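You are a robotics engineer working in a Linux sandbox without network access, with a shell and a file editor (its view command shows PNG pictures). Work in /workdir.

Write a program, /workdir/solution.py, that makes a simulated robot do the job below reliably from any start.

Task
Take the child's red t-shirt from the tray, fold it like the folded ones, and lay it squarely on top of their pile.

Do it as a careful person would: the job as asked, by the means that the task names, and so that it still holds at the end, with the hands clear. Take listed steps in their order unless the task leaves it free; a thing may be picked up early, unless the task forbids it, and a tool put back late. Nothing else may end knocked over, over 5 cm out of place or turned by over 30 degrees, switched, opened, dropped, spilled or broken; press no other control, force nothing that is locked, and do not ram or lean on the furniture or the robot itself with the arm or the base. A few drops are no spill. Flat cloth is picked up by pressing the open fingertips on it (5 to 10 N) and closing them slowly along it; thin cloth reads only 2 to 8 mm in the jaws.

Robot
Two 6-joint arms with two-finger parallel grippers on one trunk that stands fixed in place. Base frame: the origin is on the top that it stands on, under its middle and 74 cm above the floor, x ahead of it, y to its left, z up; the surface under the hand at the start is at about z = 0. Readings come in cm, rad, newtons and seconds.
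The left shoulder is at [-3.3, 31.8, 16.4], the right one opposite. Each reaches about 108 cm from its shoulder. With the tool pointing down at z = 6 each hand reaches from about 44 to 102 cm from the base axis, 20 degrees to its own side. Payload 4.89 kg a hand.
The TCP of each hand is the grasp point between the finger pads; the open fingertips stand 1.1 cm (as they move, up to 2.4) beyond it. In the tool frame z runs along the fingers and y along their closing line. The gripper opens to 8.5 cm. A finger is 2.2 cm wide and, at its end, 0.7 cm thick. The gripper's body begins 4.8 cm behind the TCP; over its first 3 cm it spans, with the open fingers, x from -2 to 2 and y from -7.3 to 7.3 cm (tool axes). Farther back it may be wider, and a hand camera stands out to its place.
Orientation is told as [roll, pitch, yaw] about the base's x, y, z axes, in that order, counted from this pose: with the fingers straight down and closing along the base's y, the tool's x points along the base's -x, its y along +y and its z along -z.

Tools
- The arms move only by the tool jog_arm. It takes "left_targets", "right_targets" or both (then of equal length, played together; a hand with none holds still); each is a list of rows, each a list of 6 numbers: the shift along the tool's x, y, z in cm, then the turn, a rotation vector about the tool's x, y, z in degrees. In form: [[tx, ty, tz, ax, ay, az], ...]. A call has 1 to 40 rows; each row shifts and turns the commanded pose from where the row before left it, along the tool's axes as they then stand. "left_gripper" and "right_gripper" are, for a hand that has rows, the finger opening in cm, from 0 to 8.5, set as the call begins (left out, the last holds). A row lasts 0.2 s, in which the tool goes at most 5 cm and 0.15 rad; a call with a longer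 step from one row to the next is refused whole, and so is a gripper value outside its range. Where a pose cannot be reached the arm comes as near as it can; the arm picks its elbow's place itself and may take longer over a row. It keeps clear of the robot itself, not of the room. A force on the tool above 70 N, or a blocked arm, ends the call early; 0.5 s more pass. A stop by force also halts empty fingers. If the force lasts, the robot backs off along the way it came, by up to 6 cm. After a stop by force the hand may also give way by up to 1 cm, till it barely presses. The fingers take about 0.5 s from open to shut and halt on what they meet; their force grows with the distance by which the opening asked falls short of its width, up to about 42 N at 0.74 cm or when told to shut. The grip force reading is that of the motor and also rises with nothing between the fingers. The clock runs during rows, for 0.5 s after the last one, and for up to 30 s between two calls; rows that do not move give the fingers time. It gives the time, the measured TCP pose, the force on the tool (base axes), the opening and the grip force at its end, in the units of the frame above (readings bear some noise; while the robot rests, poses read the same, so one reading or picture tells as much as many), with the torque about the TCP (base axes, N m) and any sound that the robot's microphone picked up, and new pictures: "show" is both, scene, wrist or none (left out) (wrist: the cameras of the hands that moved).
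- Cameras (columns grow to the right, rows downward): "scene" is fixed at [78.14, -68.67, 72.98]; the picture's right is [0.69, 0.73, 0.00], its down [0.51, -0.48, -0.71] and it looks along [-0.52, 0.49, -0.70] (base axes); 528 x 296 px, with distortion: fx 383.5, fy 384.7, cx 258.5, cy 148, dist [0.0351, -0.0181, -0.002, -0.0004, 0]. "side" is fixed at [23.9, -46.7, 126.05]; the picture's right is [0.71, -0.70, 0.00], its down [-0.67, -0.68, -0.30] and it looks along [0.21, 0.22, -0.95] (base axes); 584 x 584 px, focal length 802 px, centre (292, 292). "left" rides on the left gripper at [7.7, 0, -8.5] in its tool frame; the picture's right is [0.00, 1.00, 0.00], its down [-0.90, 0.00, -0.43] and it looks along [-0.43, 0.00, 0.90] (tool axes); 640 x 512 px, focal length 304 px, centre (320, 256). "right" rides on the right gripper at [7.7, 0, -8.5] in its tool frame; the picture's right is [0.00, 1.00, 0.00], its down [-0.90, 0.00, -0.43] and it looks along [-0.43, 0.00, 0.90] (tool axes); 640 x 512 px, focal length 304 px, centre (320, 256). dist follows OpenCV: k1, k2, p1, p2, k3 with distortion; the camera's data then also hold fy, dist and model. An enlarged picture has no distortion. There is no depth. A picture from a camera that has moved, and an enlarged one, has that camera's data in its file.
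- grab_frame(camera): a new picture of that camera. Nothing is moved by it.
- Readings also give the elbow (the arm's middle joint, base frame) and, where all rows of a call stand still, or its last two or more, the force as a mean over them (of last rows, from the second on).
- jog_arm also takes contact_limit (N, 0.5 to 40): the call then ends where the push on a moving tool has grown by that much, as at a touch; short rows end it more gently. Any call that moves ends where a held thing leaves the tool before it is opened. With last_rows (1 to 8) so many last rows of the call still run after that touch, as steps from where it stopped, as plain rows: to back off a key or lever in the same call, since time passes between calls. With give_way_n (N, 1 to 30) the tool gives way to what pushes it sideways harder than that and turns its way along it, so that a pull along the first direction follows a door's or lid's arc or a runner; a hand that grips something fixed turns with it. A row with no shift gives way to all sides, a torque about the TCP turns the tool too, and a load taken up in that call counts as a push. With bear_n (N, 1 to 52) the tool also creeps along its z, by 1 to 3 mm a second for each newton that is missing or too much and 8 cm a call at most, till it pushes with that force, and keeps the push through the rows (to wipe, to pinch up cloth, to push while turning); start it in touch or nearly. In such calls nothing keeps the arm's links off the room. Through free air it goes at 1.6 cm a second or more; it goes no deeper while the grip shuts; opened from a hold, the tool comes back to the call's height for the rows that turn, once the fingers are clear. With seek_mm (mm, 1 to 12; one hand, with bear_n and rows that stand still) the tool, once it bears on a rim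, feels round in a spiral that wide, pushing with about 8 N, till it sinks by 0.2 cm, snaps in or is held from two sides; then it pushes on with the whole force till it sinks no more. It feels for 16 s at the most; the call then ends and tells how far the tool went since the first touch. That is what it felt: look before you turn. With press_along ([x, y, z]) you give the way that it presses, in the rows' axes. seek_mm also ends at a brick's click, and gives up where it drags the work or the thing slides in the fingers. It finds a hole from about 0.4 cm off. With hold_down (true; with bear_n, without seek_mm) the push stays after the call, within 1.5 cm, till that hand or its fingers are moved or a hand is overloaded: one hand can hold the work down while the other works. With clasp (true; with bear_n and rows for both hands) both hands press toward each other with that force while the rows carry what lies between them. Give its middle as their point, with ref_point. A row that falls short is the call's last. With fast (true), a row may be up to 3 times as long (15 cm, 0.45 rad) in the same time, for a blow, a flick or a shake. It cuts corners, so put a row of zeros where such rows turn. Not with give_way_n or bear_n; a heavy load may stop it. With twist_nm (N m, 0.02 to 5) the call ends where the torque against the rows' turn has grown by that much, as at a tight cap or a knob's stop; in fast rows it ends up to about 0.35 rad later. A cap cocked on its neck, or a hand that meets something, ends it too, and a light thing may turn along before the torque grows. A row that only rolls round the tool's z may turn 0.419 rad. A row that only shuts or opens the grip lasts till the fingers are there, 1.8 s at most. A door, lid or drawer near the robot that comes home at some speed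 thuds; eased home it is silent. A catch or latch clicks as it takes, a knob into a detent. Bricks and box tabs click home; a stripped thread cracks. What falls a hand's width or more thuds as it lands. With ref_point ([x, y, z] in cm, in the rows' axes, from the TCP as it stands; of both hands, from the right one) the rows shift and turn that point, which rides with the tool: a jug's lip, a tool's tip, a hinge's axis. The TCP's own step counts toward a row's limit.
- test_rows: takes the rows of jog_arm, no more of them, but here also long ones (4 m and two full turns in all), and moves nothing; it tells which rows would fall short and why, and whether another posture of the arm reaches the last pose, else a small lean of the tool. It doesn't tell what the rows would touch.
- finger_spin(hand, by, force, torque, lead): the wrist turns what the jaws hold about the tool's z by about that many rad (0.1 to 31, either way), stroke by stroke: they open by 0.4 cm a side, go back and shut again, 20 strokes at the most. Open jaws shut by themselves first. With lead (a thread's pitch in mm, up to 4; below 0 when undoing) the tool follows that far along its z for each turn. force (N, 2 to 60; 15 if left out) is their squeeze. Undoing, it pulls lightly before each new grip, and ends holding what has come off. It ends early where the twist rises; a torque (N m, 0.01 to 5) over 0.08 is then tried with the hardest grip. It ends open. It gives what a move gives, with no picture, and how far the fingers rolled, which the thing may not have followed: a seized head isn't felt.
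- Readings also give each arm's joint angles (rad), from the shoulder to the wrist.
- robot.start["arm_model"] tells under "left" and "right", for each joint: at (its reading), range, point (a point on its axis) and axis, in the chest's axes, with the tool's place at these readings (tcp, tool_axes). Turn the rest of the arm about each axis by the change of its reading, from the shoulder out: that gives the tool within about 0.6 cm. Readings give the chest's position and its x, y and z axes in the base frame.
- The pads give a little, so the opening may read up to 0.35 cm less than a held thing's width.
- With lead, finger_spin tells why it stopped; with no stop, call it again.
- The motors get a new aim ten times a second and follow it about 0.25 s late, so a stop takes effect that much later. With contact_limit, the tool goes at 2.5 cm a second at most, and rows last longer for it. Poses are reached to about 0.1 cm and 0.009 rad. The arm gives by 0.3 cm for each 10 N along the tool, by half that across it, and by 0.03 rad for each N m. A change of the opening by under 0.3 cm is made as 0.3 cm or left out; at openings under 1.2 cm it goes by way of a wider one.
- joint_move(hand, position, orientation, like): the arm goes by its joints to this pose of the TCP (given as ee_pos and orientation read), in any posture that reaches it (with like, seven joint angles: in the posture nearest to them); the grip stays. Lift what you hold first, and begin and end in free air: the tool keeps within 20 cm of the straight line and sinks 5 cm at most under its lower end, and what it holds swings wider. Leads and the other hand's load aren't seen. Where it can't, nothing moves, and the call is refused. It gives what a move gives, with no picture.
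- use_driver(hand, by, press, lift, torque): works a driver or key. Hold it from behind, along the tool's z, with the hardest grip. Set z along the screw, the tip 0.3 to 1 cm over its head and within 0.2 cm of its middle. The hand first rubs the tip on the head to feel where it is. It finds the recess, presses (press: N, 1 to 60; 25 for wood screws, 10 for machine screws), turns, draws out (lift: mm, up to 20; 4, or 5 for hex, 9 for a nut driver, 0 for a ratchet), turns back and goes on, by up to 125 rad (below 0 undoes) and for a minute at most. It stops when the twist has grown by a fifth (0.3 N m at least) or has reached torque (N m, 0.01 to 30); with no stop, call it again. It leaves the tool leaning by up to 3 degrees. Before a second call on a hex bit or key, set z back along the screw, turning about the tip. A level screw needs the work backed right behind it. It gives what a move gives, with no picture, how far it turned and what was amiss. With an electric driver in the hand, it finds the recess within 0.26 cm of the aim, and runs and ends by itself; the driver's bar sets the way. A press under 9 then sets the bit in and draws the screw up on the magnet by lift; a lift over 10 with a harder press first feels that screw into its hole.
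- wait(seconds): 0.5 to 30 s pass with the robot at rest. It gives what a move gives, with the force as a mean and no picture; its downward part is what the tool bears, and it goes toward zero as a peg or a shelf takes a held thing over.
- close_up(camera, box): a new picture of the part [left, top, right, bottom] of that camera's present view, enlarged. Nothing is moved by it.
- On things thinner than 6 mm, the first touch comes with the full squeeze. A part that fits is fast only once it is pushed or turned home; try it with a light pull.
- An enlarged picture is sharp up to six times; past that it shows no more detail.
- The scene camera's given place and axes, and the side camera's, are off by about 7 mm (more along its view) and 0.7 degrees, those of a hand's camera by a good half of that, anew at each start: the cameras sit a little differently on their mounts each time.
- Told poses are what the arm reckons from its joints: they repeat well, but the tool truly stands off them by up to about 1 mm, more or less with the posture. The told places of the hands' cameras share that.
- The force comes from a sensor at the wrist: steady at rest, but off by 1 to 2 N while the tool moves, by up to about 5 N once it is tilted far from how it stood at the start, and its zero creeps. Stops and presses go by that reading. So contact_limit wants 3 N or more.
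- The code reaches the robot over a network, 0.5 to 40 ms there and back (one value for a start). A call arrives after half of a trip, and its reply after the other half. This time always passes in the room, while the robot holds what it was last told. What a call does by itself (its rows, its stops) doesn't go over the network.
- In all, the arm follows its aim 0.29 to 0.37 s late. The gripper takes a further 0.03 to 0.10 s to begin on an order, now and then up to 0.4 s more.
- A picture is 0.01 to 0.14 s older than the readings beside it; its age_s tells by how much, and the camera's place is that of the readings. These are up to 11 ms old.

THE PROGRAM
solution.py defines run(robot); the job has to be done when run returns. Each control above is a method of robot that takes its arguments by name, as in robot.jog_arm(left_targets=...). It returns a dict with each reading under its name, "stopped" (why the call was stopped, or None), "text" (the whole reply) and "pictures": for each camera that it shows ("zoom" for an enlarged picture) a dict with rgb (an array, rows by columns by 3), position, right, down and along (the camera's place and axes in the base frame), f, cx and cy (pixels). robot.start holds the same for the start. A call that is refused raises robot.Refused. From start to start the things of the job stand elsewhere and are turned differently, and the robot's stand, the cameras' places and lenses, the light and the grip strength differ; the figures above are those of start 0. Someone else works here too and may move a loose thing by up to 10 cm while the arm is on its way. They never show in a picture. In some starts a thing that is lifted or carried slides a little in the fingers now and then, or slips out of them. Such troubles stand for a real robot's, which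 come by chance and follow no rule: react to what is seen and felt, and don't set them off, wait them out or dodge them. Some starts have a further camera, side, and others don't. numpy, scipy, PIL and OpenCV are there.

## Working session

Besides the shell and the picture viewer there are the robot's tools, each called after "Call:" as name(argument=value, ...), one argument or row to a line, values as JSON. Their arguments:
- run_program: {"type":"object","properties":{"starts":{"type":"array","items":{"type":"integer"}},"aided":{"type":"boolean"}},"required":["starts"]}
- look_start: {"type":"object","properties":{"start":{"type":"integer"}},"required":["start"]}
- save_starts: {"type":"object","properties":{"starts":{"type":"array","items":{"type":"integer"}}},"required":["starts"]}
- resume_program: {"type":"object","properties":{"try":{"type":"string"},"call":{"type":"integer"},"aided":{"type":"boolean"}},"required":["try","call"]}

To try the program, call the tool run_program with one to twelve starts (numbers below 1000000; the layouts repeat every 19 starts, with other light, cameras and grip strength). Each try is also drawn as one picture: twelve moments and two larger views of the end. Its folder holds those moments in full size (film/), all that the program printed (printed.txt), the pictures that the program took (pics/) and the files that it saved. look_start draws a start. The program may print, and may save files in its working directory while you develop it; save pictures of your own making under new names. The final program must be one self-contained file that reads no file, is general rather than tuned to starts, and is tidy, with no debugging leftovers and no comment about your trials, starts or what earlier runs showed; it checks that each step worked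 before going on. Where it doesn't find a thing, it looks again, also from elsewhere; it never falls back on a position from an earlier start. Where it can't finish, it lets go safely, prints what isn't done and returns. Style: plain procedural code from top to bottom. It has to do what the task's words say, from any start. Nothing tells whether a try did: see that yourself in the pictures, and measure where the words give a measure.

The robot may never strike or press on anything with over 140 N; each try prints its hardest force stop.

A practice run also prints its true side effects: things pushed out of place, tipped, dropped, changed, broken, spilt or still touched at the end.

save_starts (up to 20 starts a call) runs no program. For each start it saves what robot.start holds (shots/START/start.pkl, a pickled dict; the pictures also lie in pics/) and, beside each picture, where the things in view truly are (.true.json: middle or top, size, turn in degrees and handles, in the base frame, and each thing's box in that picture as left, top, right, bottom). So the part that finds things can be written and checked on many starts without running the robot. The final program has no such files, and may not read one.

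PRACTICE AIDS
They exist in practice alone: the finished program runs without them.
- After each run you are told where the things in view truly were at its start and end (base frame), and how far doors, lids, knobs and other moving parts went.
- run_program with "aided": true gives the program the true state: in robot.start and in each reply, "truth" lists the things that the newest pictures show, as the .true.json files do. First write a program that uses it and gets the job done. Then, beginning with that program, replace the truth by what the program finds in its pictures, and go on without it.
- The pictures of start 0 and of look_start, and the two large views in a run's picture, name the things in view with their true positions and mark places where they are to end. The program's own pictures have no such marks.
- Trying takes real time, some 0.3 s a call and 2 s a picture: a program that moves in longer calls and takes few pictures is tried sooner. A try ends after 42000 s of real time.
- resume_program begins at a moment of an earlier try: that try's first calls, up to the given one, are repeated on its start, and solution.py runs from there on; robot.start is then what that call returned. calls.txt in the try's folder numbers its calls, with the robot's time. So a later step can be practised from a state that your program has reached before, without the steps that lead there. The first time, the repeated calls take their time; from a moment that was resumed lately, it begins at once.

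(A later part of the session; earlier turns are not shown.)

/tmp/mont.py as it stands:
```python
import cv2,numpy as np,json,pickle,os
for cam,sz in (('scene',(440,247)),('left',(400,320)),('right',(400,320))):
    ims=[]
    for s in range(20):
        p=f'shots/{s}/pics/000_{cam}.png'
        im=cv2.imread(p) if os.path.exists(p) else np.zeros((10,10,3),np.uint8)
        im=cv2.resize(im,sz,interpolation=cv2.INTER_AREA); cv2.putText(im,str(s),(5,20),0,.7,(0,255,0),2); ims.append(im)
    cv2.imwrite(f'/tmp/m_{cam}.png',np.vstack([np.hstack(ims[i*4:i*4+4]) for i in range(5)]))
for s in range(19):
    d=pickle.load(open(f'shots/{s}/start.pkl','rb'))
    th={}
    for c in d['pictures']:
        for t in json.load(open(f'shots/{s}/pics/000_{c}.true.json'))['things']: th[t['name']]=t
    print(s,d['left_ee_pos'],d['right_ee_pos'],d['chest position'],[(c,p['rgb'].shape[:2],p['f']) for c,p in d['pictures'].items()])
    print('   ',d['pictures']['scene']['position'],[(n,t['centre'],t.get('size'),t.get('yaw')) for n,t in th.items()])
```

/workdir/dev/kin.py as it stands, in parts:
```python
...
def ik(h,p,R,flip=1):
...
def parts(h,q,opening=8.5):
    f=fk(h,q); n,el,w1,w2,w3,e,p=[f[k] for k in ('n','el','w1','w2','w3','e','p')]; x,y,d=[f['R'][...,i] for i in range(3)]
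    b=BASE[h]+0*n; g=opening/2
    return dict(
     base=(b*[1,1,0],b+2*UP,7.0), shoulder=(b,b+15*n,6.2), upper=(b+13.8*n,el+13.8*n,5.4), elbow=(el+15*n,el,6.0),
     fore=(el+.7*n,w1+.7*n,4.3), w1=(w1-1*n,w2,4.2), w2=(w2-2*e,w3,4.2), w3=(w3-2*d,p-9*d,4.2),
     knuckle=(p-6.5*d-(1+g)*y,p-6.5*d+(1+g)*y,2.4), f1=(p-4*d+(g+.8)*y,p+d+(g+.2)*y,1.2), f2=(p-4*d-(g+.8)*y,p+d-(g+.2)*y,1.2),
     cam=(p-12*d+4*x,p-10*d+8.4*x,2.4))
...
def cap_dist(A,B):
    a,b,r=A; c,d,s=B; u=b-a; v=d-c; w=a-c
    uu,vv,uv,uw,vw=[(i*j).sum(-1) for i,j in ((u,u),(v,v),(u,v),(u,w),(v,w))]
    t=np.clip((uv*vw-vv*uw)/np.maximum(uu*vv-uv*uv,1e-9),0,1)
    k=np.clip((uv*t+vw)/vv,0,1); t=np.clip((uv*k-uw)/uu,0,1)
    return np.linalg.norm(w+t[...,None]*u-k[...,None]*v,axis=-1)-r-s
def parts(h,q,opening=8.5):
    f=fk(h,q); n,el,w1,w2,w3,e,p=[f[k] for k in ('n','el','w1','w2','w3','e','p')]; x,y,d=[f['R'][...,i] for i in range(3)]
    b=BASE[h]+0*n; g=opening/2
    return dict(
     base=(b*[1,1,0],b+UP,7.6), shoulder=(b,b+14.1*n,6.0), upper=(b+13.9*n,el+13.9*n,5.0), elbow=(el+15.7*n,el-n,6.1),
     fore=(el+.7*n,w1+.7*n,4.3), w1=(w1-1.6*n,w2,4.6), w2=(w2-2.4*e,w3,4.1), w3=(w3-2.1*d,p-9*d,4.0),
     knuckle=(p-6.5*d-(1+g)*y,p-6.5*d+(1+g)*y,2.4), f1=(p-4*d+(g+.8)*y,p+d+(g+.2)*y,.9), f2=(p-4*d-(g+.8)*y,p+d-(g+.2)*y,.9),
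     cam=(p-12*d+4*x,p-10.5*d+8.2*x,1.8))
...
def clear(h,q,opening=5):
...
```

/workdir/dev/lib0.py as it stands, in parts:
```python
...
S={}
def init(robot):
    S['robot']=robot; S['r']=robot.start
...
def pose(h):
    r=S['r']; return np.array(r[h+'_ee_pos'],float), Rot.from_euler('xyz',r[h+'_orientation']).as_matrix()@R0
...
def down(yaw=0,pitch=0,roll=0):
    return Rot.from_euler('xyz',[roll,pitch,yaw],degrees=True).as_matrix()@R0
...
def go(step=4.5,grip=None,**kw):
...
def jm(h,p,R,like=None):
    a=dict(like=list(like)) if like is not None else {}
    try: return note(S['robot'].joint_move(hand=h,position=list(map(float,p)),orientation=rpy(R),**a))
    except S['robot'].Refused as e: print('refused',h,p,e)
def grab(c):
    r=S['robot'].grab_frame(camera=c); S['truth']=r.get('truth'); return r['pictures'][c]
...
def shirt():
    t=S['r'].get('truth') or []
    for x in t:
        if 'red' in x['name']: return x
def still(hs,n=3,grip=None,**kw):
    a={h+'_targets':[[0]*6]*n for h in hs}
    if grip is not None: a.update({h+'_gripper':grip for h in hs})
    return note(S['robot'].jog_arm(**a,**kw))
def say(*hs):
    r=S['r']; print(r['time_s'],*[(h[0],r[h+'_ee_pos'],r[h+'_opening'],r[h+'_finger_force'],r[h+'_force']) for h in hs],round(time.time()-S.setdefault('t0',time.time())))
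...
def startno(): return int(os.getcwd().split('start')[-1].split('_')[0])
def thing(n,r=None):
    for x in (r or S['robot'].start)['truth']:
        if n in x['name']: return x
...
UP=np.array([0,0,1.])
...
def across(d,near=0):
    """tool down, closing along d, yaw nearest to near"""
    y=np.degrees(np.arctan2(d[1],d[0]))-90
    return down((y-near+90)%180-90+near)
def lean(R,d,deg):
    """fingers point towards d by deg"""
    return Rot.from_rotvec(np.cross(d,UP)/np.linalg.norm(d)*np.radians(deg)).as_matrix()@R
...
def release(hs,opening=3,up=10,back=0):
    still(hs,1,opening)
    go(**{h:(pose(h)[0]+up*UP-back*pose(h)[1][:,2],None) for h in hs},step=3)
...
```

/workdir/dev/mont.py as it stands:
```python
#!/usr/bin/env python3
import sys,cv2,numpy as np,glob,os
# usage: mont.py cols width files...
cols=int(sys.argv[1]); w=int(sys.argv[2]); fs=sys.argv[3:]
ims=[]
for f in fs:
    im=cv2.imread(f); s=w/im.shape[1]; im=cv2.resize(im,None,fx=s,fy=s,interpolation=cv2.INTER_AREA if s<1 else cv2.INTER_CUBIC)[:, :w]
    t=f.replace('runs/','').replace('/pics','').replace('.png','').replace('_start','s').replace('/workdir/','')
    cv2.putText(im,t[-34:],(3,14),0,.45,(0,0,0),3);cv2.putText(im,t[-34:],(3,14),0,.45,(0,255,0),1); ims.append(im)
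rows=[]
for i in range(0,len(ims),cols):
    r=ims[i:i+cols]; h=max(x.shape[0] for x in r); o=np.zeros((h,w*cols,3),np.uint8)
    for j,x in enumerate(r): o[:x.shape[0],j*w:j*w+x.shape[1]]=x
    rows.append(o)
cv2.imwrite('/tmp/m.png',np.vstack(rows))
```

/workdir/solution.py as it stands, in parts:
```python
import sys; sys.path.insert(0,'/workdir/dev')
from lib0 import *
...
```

View /tmp/m.png

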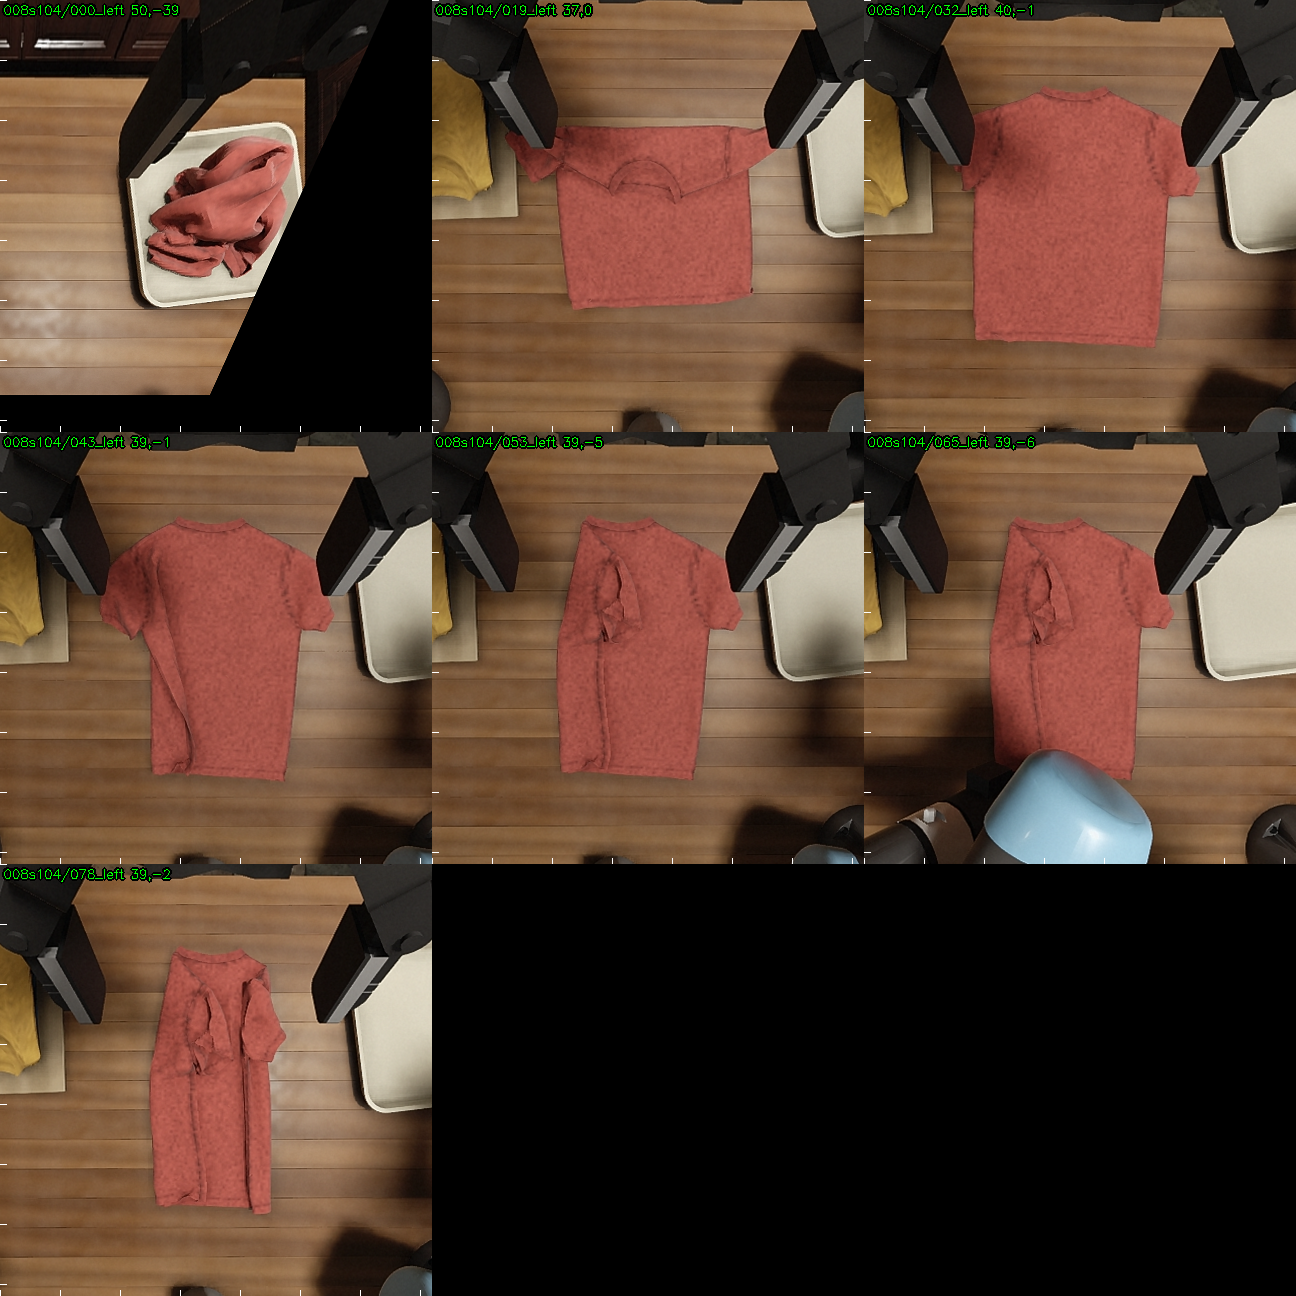

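```bash
cd /workdir && ls shots/2 shots/2/pics; for i in $(seq 0 18); do ls shots/$i/pics | grep -c side.png; done | tr '\n' ' '; python dev/mont.py 4 400 $(for i in $(seq 0 18); do echo shots/$i/pics/*scene.png; done)
```

```text
shots/2:
pics
start.pkl

shots/2/pics:
000_left.json
000_left.png
000_left.true.json
000_right.json
000_right.png
000_right.true.json
000_scene.json
000_scene.png
000_scene.true.json
000_side.json
000_side.png
000_side.true.json
1 1 1 1 1 1 1 1 1 1 1 1 1 1 1 1 1 1 1 
```

View /tmp/m.png

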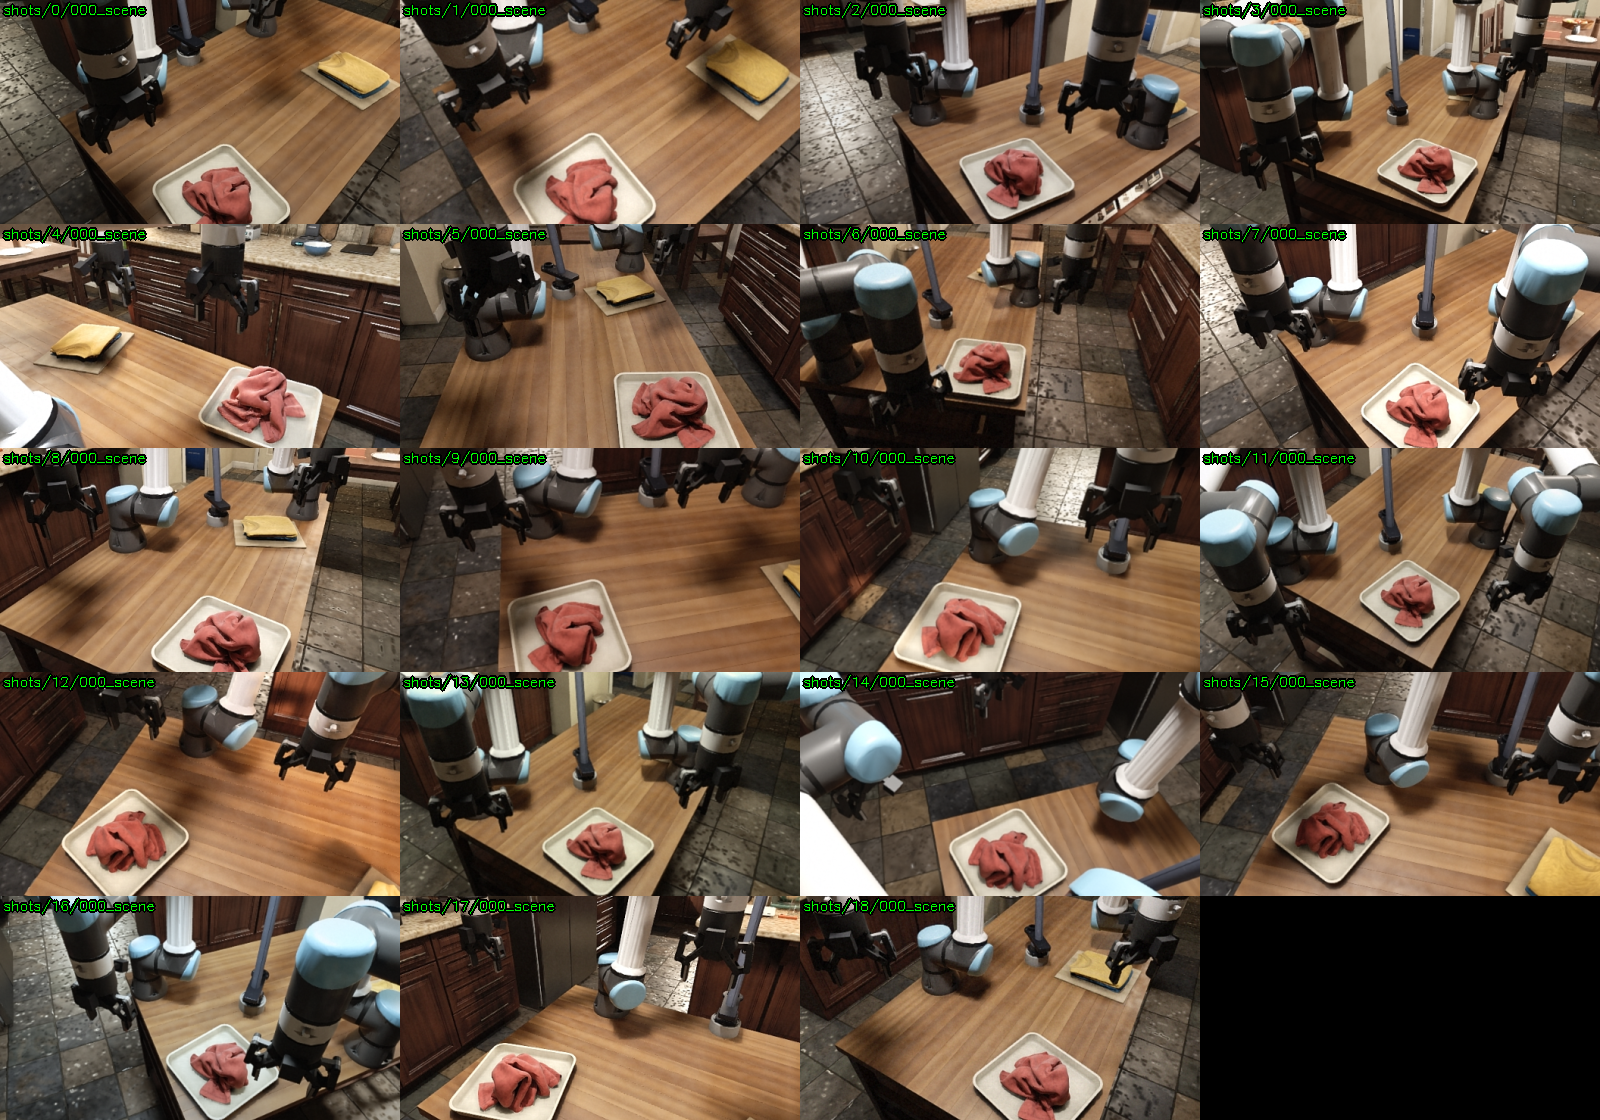

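```bash
cd /workdir && ls -la dev /tmp/*.py /tmp/*.png 2>/dev/null | head -50; cat shots/2/pics/000_side.true.json | head -c 2500; ls runs/005_start2/pics; cat runs/005_start2/printed.txt | cut -c1-200 | head -20
```

```text
-rw-r--r-- 1 agent agent 2973591 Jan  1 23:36 /tmp/m.png
-rw-r--r-- 1 agent agent 3437645 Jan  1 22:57 /tmp/m1.png
-rw-r--r-- 1 agent agent 3764843 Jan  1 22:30 /tmp/m_left.png
-rw-r--r-- 1 agent agent 3853246 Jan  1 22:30 /tmp/m_ortho.png
-rw-r--r-- 1 agent agent 3946621 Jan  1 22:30 /tmp/m_right.png
-rw-r--r-- 1 agent agent 3555385 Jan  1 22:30 /tmp/m_scene.png
-rw-r--r-- 1 agent agent 4407564 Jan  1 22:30 /tmp/m_side.png
-rw-r--r-- 1 agent agent     947 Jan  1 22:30 /tmp/mont.py
-rw-r--r-- 1 agent agent    1709 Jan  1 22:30 /tmp/mont2.py
-rw-r--r-- 1 agent agent    2078 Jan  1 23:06 /tmp/o.py

dev:
total 36
drwxr-xr-x 3 agent agent 4096 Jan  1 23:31 .
drwxr-xr-x 7 agent agent 4096 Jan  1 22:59 ..
drwxr-xr-x 2 agent agent 4096 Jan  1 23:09 __pycache__
-rw-r--r-- 1 agent agent 4192 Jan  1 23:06 kin.py
-rw-r--r-- 1 agent agent 6946 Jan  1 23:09 lib0.py
-rwxr-xr-x 1 agent agent  791 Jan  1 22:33 mont.py
-rwxr-xr-x 1 agent agent 1679 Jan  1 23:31 ortho.py
{"time_s": 0.0, "things": [{"name": "small red t-shirt", "centre": [35.9, -2.0, 3.9], "corners": [[30.8, -12.2, 0.5], [45.6, -8.1, 0.6], [41.2, 5.2, 0.6], [25.2, 2.7, 1.5]], "top_z": 12.2, "own_corners": [[39.2, 1.2, 0.7], [35.5, -0.7, 0.5], [27.9, 1.0, 0.5], [43.6, -9.0, 0.5]], "lies_open": 0.21, "neck": [32.4, -6.4, 1.1], "box": [266, 309, 379, 438]}, {"name": "wash tray", "centre": [36.0, -2.8, 1.6], "size": [26.5, 26.5, 3.2], "yaw": 127.0, "tilt": 0, "foot_top_z": [0.0, 3.2], "box": [218, 272, 418, 473]}]}000_left.json
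000_left.png
000_right.json
000_right.png
000_scene.json
000_scene.png
000_side.json
000_side.png
003_left.json
003_left.png
004_right.json
004_right.png
007_left.json
007_left.png
008_right.json
008_right.png
short right 3.1 ['right hand out of reach, approached as far as the arm can: row 30 (row 30: joint 1 at its end (1 is at the shoulder); short by 3.4 cm and 0.105 rad)']
wall 3412.5079593658447 3426.4604845046997 /workdir/runs/005_start2
```

```bash
cd /workdir && cat > dev/plan_view.py <<'EOF'
#!/usr/bin/env python3
# plan_view.py cols starts... : orthographic mosaic of all known pictures of a layout
import sys,cv2,numpy as np,json,glob
sys.path.insert(0,'/workdir/dev')
def proj(p,P):
    d=P-np.array(p['position']); x=d@p['right'];y=d@p['down'];z=d@p['along']
    ok=z>5; z=np.maximum(z,1)
    return (x/z*p['f']+p['cx']).astype('f4'),(y/z*p.get('fy',p['f'])+p['cy']).astype('f4'),ok
cols=int(sys.argv[1]); ims=[]; sc=2.2
for s in sys.argv[2:]:
    xs=100-np.arange(int(215*sc))/sc; ys=110-np.arange(int(190*sc))/sc
    P=np.stack(np.broadcast_arrays(xs[:,None],ys[None,:],0.),-1)
    best=np.zeros(P.shape[:2])-1; out=np.zeros(P.shape,'u1')
    for f in glob.glob(f'shots/{s}/pics/*.png')+glob.glob(f'runs/005_start{s}/pics/*.png'):
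        p=json.load(open(f[:-3]+'json')); im=cv2.imread(f); u,v,ok=proj(p,P)
        o=cv2.remap(im,u,v,cv2.INTER_LINEAR); ok&=(u>0)&(v>0)&(u<im.shape[1]-1)&(v<im.shape[0]-1)
        b,g,r=[cv2.blur(o[...,i].astype('f4'),(3,3)) for i in range(3)]
        sco=ok*(0.01+np.minimum((r-b),60)/60*1.+.3*(p['position'][2]/np.linalg.norm(P-p['position'],axis=-1)))-1*(~ok)
        m=sco>best; out[m]=o[m]; best[m]=sco[m]
    px=lambda x,y:(int((110-y)*sc),int((100-x)*sc))
    for y in (42,-42): cv2.circle(out,px(6,y),int(7.6*sc),(255,255,0),1); cv2.circle(out,px(6,y),int(25*sc),(255,255,0),1); cv2.circle(out,px(6,y),int(92*sc),(255,255,0),1)
    cv2.circle(out,px(0,0),int(5.4*sc),(255,255,0),1)
    cv2.putText(out,s,(3,18),0,.7,(0,255,0),2); ims.append(out)
while len(ims)%cols: ims.append(0*ims[0])
cv2.imwrite('/tmp/m.png',np.vstack([np.hstack(ims[i:i+cols]) for i in range(0,len(ims),cols)]))
EOF
python dev/plan_view.py 4 2 3 6 7 11 13 14 16 5 8 18 15
```

```text
(no output)
```

View /tmp/m.png

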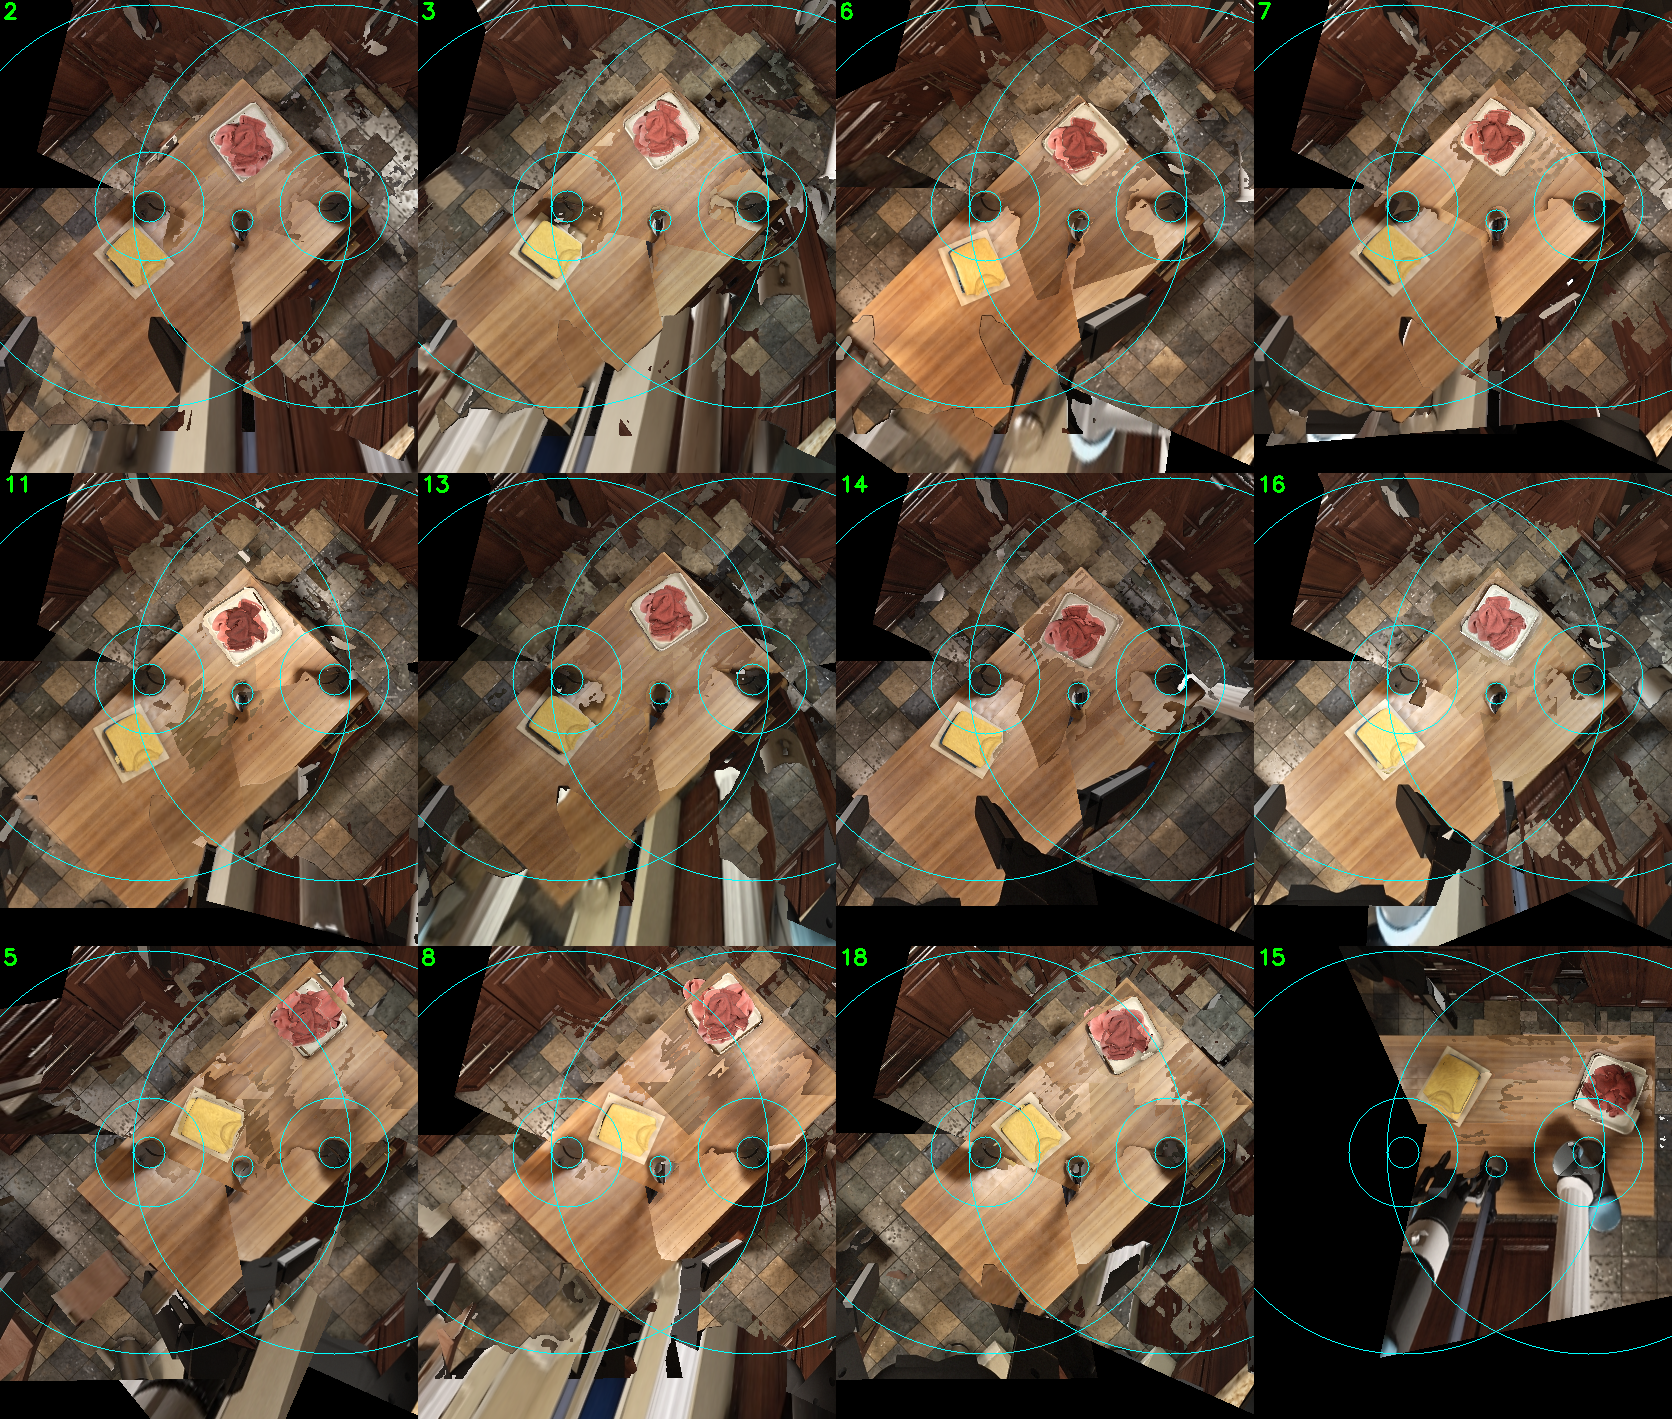

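```bash
cd /workdir && python dev/mont.py 2 640 runs/008_start104/pics/032_left.png runs/008_start104/pics/078_left.png; cat runs/008_start104/pics/032_left.json; cut -c1-230 runs/008_start104/printed.txt | sed -n 8,22p
```

```text
{"position": [41.86, -0.03, 52.02], "right": [0.0047, 1.0, 0.0013], "down": [1.0, -0.0047, 0.0053], "along": [0.0053, 0.0013, -1.0], "f": 303.8, "cx": 320.0, "cy": 256.0, "age_s": 0.094}  keys [[26.2, -16.4, 0.5], [23.3, 13.1, 0.6], [49.4, 22.4, 1.2], [51.0, -21.8, 0.1]] [42.1, 1.9, 0.6] 0.7
30.8 485
39.5 ('l', [24.77, 13.57, 2.7], 0.29, 39.7, [0.4, -2.2, 5.3]) ('r', [27.67, -16.66, 2.62], 0.19, 39.9, [0.1, 2.1, 3.5]) 543
47.2 ('l', [22.02, 14.91, 2.88], 0.29, 40.0, [1.1, -0.5, 1.0]) ('r', [21.87, -14.9, 2.81], 0.19, 39.9, [0.9, 1.4, 0.5]) 673
  keys [[18.9, -14.9, 0.2], [20.7, 14.8, 1.0], [50.4, 17.6, 0.1], [50.3, -17.0, 0.1]] [61.9, -0.8, 0.2] 0.93
  keys [[18.7, -14.6, 0.3], [20.7, 14.8, 0.2], [50.4, 17.6, 0.1], [50.3, -17.0, 0.1]] [61.9, -0.8, 0.2] 0.93
54.7 702
61.5 ('l', [23.11, 15.06, 2.66], 0.24, 39.9, [-1.3, 1.4, 6.6]) 747
65.0 ('l', [22.28, 1.7, 2.9], 0.24, 40.1, [-0.1, -0.1, 2.3]) 804
  keys [[18.0, -13.3, 0.7], [20.6, 3.7, 2.5], [46.9, 16.4, 0.1], [49.3, -16.9, 0.1]] [61.5, -0.6, 0.2] 0.8
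70.0 829
75.5 ('l', [49.26, 15.64, 2.7], 0.36, 40.6, [-0.1, -0.9, 7.7]) 883
79.0 ('l', [47.93, -2.27, 2.82], 0.36, 39.5, [0.8, 1.1, 4.2]) 944
  keys [[18.0, -13.3, 0.7], [20.8, 2.3, 2.3], [45.2, -1.5, 1.9], [49.3, -16.9, 0.1]] [61.5, -0.8, 0.2] 0.71
83.5 981
```

View /tmp/m.png

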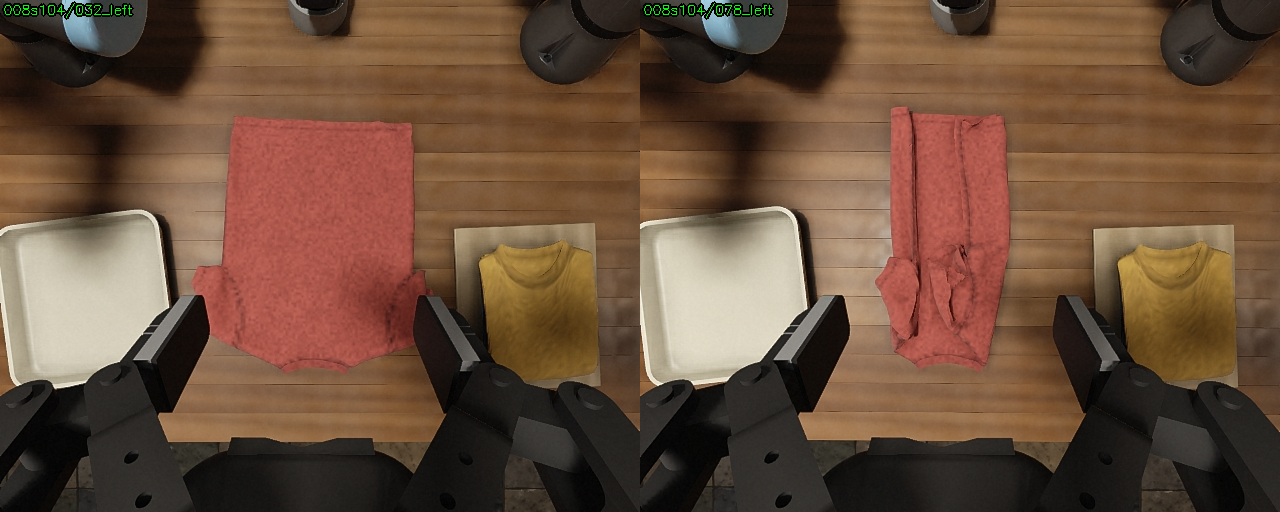

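```bash
cd /workdir && cat >> dev/kin.py <<'EOF'
def between(ql,qr,opening=4):
    A,B=parts('left',ql,opening),parts('right',qr,opening)
    return np.nan_to_num(np.min([cap_dist(A[a],B[b]) for a in A for b in B],0),nan=-9)
EOF
python - <<'EOF'
import sys; sys.path.insert(0,'dev')
from kin import *; from lib0 import down
import pickle
s=pickle.load(open('shots/9/start.pkl','rb'))
import json,glob
for f in glob.glob('shots/9/pics/*.true.json'):
    for t in json.load(open(f))['things']:
        if 'red' not in t['name']: print(f[-16:],t)
t=[t for t in json.load(open('shots/9/pics/000_scene.true.json'))['things'] if 'tray' in t['name']][0]; a=t['yaw']-81
def T(x,y,z=.5): return np.r_[t['centre'][:2],0]+Rot.from_euler('z',a,degrees=True).apply([x-54.5,y+38.9,z])
A,B=T(58.5,-47.8),T(48.3,-31.3); print(a,A,B)
for yr in (-75,105):
 for pr in (-15,0,15):
  for pl in (-15,0,15):
    Rr,Rl=down(a+yr,pr),down(a+60,pl)
    qr=ik('right',A+.4*UP-2.4*Rr[:,2],Rr); o=[]
    for dz in (0,5,12):
        ql=ik('left',B+(.4+dz)*UP-2.4*Rl[:,2],Rl); o.append(float(between(ql,qr)))
    print(yr,pr,pl,np.round(o,1),clear('right',qr).round(1),clear('left',ql).round(1))
EOF
```

```text
0_side.true.json {'name': 'wash tray', 'centre': [49.9, -38.3, 1.6], 'size': [26.5, 26.5, 3.2], 'yaw': 97.0, 'tilt': 0, 'foot_top_z': [0.0, 3.2], 'box': [122, 187, 434, 484]}
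_scene.true.json {'name': 'wash tray', 'centre': [49.9, -38.3, 1.6], 'size': [26.5, 26.5, 3.2], 'yaw': 97.0, 'tilt': 0, 'foot_top_z': [0.0, 3.2], 'box': [141, 173, 306, 299]}
_right.true.json {'name': 'wash tray', 'centre': [49.9, -38.3, 1.6], 'size': [26.5, 26.5, 3.2], 'yaw': 97.0, 'tilt': 0, 'foot_top_z': [0.0, 3.2], 'box': [278, 96, 524, 323]}
0_left.true.json {'name': 'wash tray', 'centre': [49.9, -38.3, 1.6], 'size': [26.5, 26.5, 3.2], 'yaw': 97.0, 'tilt': 0, 'foot_top_z': [0.0, 3.2], 'box': [0, 150, 193, 349]}
16.0 [ 56.19821925 -45.75267967   0.5       ] [ 41.84533358 -32.70336272   0.5       ]
-75 -15 -15 [-6.2 -7.5 -6.9] 12.5 4.3
-75 -15 0 [-3.8 -3.8 -3.8] 12.5 10.9
-75 -15 15 [ 2.  -2.1 -2.8] 12.5 13.0
-75 0 -15 [-3.3 -2.9 -1.9] 14.9 4.3
-75 0 0 [ 1.1  1.2 -0.9] 14.9 10.9
-75 0 15 [ 6.7  3.2 -0.1] 14.9 13.0
-75 15 -15 [2.9 3.3 4.3] 17.6 4.3
-75 15 0 [7.5 7.5 5.3] 17.6 10.9
-75 15 15 [10.3  9.3  6.6] 17.6 13.0
105 -15 -15 [2.9 3.3 4.3] 17.6 4.3
105 -15 0 [7.5 7.5 5.3] 17.6 10.9
105 -15 15 [12.6  9.3  6.6] 17.6 13.0
105 0 -15 [-3.3 -2.9 -1.9] 14.9 4.3
105 0 0 [ 1.1  1.2 -0.9] 14.9 10.9
105 0 15 [ 7.2  3.2 -0.1] 14.9 13.0
105 15 -15 [-6.2 -7.5 -6.9] 12.5 4.3
105 15 0 [-3.8 -3.8 -3.8] 12.5 10.9
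105 15 15 [ 2.  -2.1 -2.8] 12.5 13.0
```

```bash
cd /workdir && cat > dev/lib1.py <<'EOF'
from lib0 import *
from scipy.spatial import cKDTree
H=['left','right']
def ground(pic,uv,z):
    uv=np.asarray(uv,float); ray=np.array(pic['along'])+np.outer((uv[:,0]-pic['cx'])/pic['f'],pic['right'])+np.outer((uv[:,1]-pic['cy'])/pic['f'],pic['down'])
    c=np.array(pic['position']); return (c+ray*((z-c[2])/ray[:,2])[:,None])[:,:2]
def biggest(m):
    m=cv2.morphologyEx(m.astype('u1'),cv2.MORPH_OPEN,np.ones((3,3))); cs,_=cv2.findContours(m,cv2.RETR_EXTERNAL,cv2.CHAIN_APPROX_NONE)
    return max(cs,key=cv2.contourArea)[:,0]
def red(pic):
    r,g,b=cv2.GaussianBlur(pic['rgb'].astype('f4'),(0,0),.8).transpose(2,0,1); return (r>1.45*g)&(g<1.3*b+4)&(r>60)
def yellow(pic):
    r,g,b=cv2.GaussianBlur(pic['rgb'].astype('f4'),(0,0),.8).transpose(2,0,1); return (g>2.1*b)&(r<1.5*g)&(r>60)
def view(xy,height=56,h='left',yaw=0):
    R=down(yaw,14); c=np.r_[xy[0],xy[1],height]
    go(**{h:(c-R@np.array([7.7,0,-8.5]),R)},grip=8.5); return grab(h)
def see(xy=(42,0),z=.5,**k):
    p=view(xy,**k); return ground(p,biggest(red(p)),z)
class Fr:
    def __init__(s,o,ev): s.o=np.array(o,float); s.ev=np.array(ev,float)/np.linalg.norm(ev); s.eu=np.array([s.ev[1],-s.ev[0]])
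    def uv(s,P): return np.stack([(P-s.o)@s.eu,(P-s.o)@s.ev],-1)
    def xy(s,u,v,z=0): return np.r_[s.o+u*s.eu+v*s.ev,z]
    def d(s,u,v): return np.r_[u*s.eu+v*s.ev,0]
def flatframe(P,ev):
    F=Fr(P.mean(0),ev)
    for _ in range(3):
        q=F.uv(P); v0,v1=q[:,1].min(),q[:,1].max(); m=(q[:,1]>v0+21)&(q[:,1]<v1-4); mid=q[m,0].mean()
        a=np.mean([np.polyfit(q[k,1],q[k,0],1) for k in (m&(q[:,0]>mid),m&(q[:,0]<mid))],0)
        F=Fr(F.xy(np.polyval(a,v0),v0)[:2],F.d(a[0],1)[:2])
    return F
def track(F,ref,P):
    T=cKDTree(P)
    for it in range(40):
        W=F.o+ref[:,:1]*F.eu+ref[:,1:]*F.ev; d,i=T.query(W); k=d<=np.percentile(d,85)
        a,b=W[k],P[i[k]]; A,B=a-a.mean(0),b-b.mean(0); t=np.arctan2((A[:,0]*B[:,1]-A[:,1]*B[:,0]).sum(),(A*B).sum())
        M=np.array([[np.cos(t),-np.sin(t)],[np.sin(t),np.cos(t)]]); F=Fr(M@(F.o-a.mean(0))+b.mean(0),M@F.ev)
    return F
def widths(F,P,vs=(3,8,14,20,26,32,38)):
    q=F.uv(P); o=[]
    for v in vs:
        k=abs(q[:,1]-v)<.6
        if k.any(): o.append('%d:%.1f/%.1f'%(v,q[k,0].min(),q[k,0].max()))
    print('   ',*o,'v %.1f %.1f'%(q[:,1].min(),q[:,1].max()),'o',F.o.round(1),round(np.degrees(np.arctan2(*F.ev[::-1])),1),flush=True)
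def tipat(p,R,h): return (np.array(p)+h*UP-2.4*R[:,2],R)
def pinch3(opening=4.,force=6,**at):
    hs=list(at)
    go(**{h:[tipat(p,R,9),tipat(p,R,.4)] for h,(p,R) in at.items()},grip=opening,step=4)
    still(hs,2,bear_n=force); still(hs,1,0,bear_n=force)
    o=[S['r'][h+'_opening'] for h in hs]; print('pinch',S['r']['time_s'],o,[S['r'][h+'_finger_force'] for h in hs],[pose(h)[0][2] for h in hs]); return min(o)>.05
def over(hs,picks,places,Rs,tilt=35,rise=.4,hend=1.2,opening=4,n=7,back=3):
    if not pinch3(opening,**{h:(p,R) for h,p,R in zip(hs,picks,Rs)}): release(hs,opening,8); return False
    W={}
    for h,p,q,R in zip(hs,picks,places,Rs):
        d=(q-p)*[1,1,0]; L=np.linalg.norm(d); W[h]=[]
        for k in range(1,n+1):
            t=(1-np.cos(np.pi*k/n))/2; Q=lean(R,-d,tilt*k/n)
            W[h].append(tipat(p*[1,1,0]+d*t,Q,.3+(hend-.3)*t+rise*L*np.sin(np.pi*k/n)))
    go(**W,step=3); print('  end',[S['r'][h+'_force'] for h in hs]); release(hs,2.5,3,back+2); return True
def spread2():
    t=thing('tray'); a=t['yaw']-81; w=21; x0,x1=23,53
    def T(x,y,z=.5): return np.r_[t['centre'][:2],0]+Rot.from_euler('z',a,degrees=True).apply([x-54.5,y+38.9,z])
    go(left=((45,-10,25),down(a+30)),right=((55,-50,25),down(a)))
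    pinch3(right=(T(58.5,-47.8),down(a-75,15)),left=(T(48.3,-31.3),down(a+60,12)))
    go(left=[((42,-15,32),down(60)),((x0+6,w-1,44),down(60)),((x0,w,42),None)],right=[((48,-42,32),down(-60)),((x0+6,1-w,44),down(-60)),((x0,-w,42),None)],step=4.5)
    go(left=[((x0,w,34),None),((x1,w,4),None),((x1,20.5,3.2),None)],right=[((x0,-w,34),None),((x1,-w,4),None),((x1,-20.5,3.2),None)],step=3.5)
    release(H)
def park(): go(right=((36,-46,34),down(0)))
def hempass(P):
    F=Fr(P.mean(0),(-1,0)); q=F.uv(P); pk=[]
    for s in (1,-1):
        c=q[np.argmax(s*q[:,0]*.6+q[:,1])]; pk.append(F.xy(c[0]-s*1.2,c[1]-1.8))
    if pk[0][1]<pk[1][1]: pk=pk[::-1]
    d=pk[0]-pk[1]; w=np.linalg.norm(d)/2+.3; R=across(d); print('hem w',w)
    go(left=(pk[0]+25*UP,R),right=(pk[1]+25*UP,R))
    pinch3(left=(pk[0],R),right=(pk[1],R))
    go(left=[((36,w,25),down()),((58,w,46),None),((58,w,40),None),((24,w,4),None),((22,w,3),None)],right=[((36,-w,25),down()),((58,-w,46),None),((58,-w,40),None),((24,-w,4),None),((22,-w,3),None)],step=4)
    print([S['r'][h+'_force'] for h in H]); release(H)
EOF
cat > solution.py <<'EOF'
import sys; sys.path.insert(0,'/workdir/dev')
from lib1 import *
def run(robot):
    init(robot); V=(startno()//19)%6; say()
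    spread2(); park(); P=see((38,0)); hempass(P); park(); P=see(); say()
    F=flatframe(P,(-1,0)); widths(F,P); flat=F.uv(P); L=flat[:,1].max(); ref=flat; uf=9.0
    kw=dict(opening=3,tilt=50,rise=.3) if V==3 else {}
    def point(q,s,what):
        if what=='hem':
            c=q[np.argmax(s*q[:,0]+q[:,1])]; k=(abs(q[:,1]-c[1]+2.5)<.5)&(s*q[:,0]>0); return np.array([q[k,0].mean()-s*(1.4 if V==5 else .9),c[1]-(3 if V==5 else 2.5)])
        if V==4:
            k=(abs(q[:,1]-9.5)<.5)&(s*q[:,0]>0); return np.array([q[k,0].mean()-s*1.2,9.8])
        k=q[q[:,1]<21]; c=k[np.argmax(s*k[:,0])]; n=k[np.linalg.norm(k-c,axis=1)<4.5].mean(0); return c+(n-c)/np.linalg.norm(n-c)*1.8
    order={1:[(1,'sl'),(1,'hem'),(-1,'sl'),(-1,'hem')],2:[(1,'hem'),(-1,'hem'),(1,'sl'),(-1,'sl')]}.get(V,[(1,'hem'),(1,'sl'),(-1,'hem'),(-1,'sl')])
    for s,what in order:
        q=F.uv(P); a=point(q,s,what); m=point(flat,s,what); print(s,what,a.round(1),m.round(1))
        R=across(F.d(0,1),-60) if V==5 else across(F.d(1,0))
        go(left=(F.xy(*a,22),R))
        over(['left'],[F.xy(*a)],[F.xy(s*2*uf-m[0],m[1])],[R],hend=1.2 if what=='hem' else 1.8,**kw)
        P=see(); F=track(F,q[s*q[:,0]<3],P); widths(F,P)
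    q=F.uv(P); k=(abs(q[:,0])<2)&(q[:,1]>20); vh=q[k,1].mean(); a=(0,vh-1.3); vf=22
    if V==2:
        R=across(F.d(0,1),60),across(F.d(0,1),-60); s=np.sign(F.eu[1]); Rs=[lean(R[0],-s*F.d(1,0),22),lean(R[1],s*F.d(1,0),22)]
        pk=[F.xy(s*6.5,a[1]),F.xy(-s*6.5,a[1])]; go(left=(pk[0]+[0,8,22],Rs[0]),right=(pk[1]+[0,-8,22],Rs[1]))
        over(H,pk,[F.xy(s*6.5,2*vf-a[1]),F.xy(-s*6.5,2*vf-a[1])],Rs,hend=2.4,tilt=20,n=9); park()
    else:
        R=across(F.d(1,0)) if V in(1,4) else across(F.d(0,1),-60); a=(0,vh-1.8) if V in (1,4) else a
        go(left=(F.xy(*a,22),R))
        over(['left'],[F.xy(*a)],[F.xy(0,2*vf-a[1])],[R],hend=2.4,opening={1:4,4:7.5}.get(V,4),rise=.3 if V==3 else .42,n=9)
    P=see(z=1); F=track(F,q[q[:,1]<18],P); widths(F,P,(3,7,11,15,19))
    q=F.uv(P); vb=q[(abs(q[:,0])<3)&(q[:,1]>12),1].mean(); um=q[(q[:,1]>14)&(q[:,1]<19),0]; um=(um.min()+um.max())/2
    pic=view((48,30)); Y=ground(pic,biggest(yellow(pic)),4.6); (c,wh,ang)=cv2.minAreaRect(Y.astype('f4')); ang=np.radians((ang+45)%90-45); print('pile',np.round(c,1),np.round(wh,1),np.degrees(ang).round(1))
    e=np.array([np.cos(ang),np.sin(ang),0]); c=np.r_[c,5.]
    R=across(F.d(0,1),-60); inset={0:1,1:2,2:1,3:1,4:2.5,5:0.3}[V]; op={1:6,4:7}.get(V,4)
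    go(left=(F.xy(um,vb-inset,22),R)); p=F.xy(um,vb-inset,0.8); pinch3(op,left=(p,R))
    t=-F.d(0,1); Q=across(e,-60); end=c+e*(11.2-.5)
    go(left=[tipat(p+t*3,R,9),tipat(p+t*10,R,19),tipat(p+t*16,R,25),tipat(p+t*16,R,31)],step=3); grab('scene'); grab('side')
    tl=45 if V!=3 else 20
    go(left=[tipat(end-e*28,Q,26),tipat(end-e*26,Q,21.5),tipat(end-e*3,lean(Q,-e,tl),3.5),tipat(end,lean(Q,-e,tl),2)],step=3); print('  end',S['r']['left_force']); grab('scene'); grab('side')
    release(['left'],3,2,5)
    pic=view(c[:2],45); G=Fr((c-e*11.45)[:2],e[:2]); widths(G,ground(pic,biggest(red(pic)),6),(3,7,11,15,19)); print(shirt()); say()
EOF
```

```text
(no output)
```

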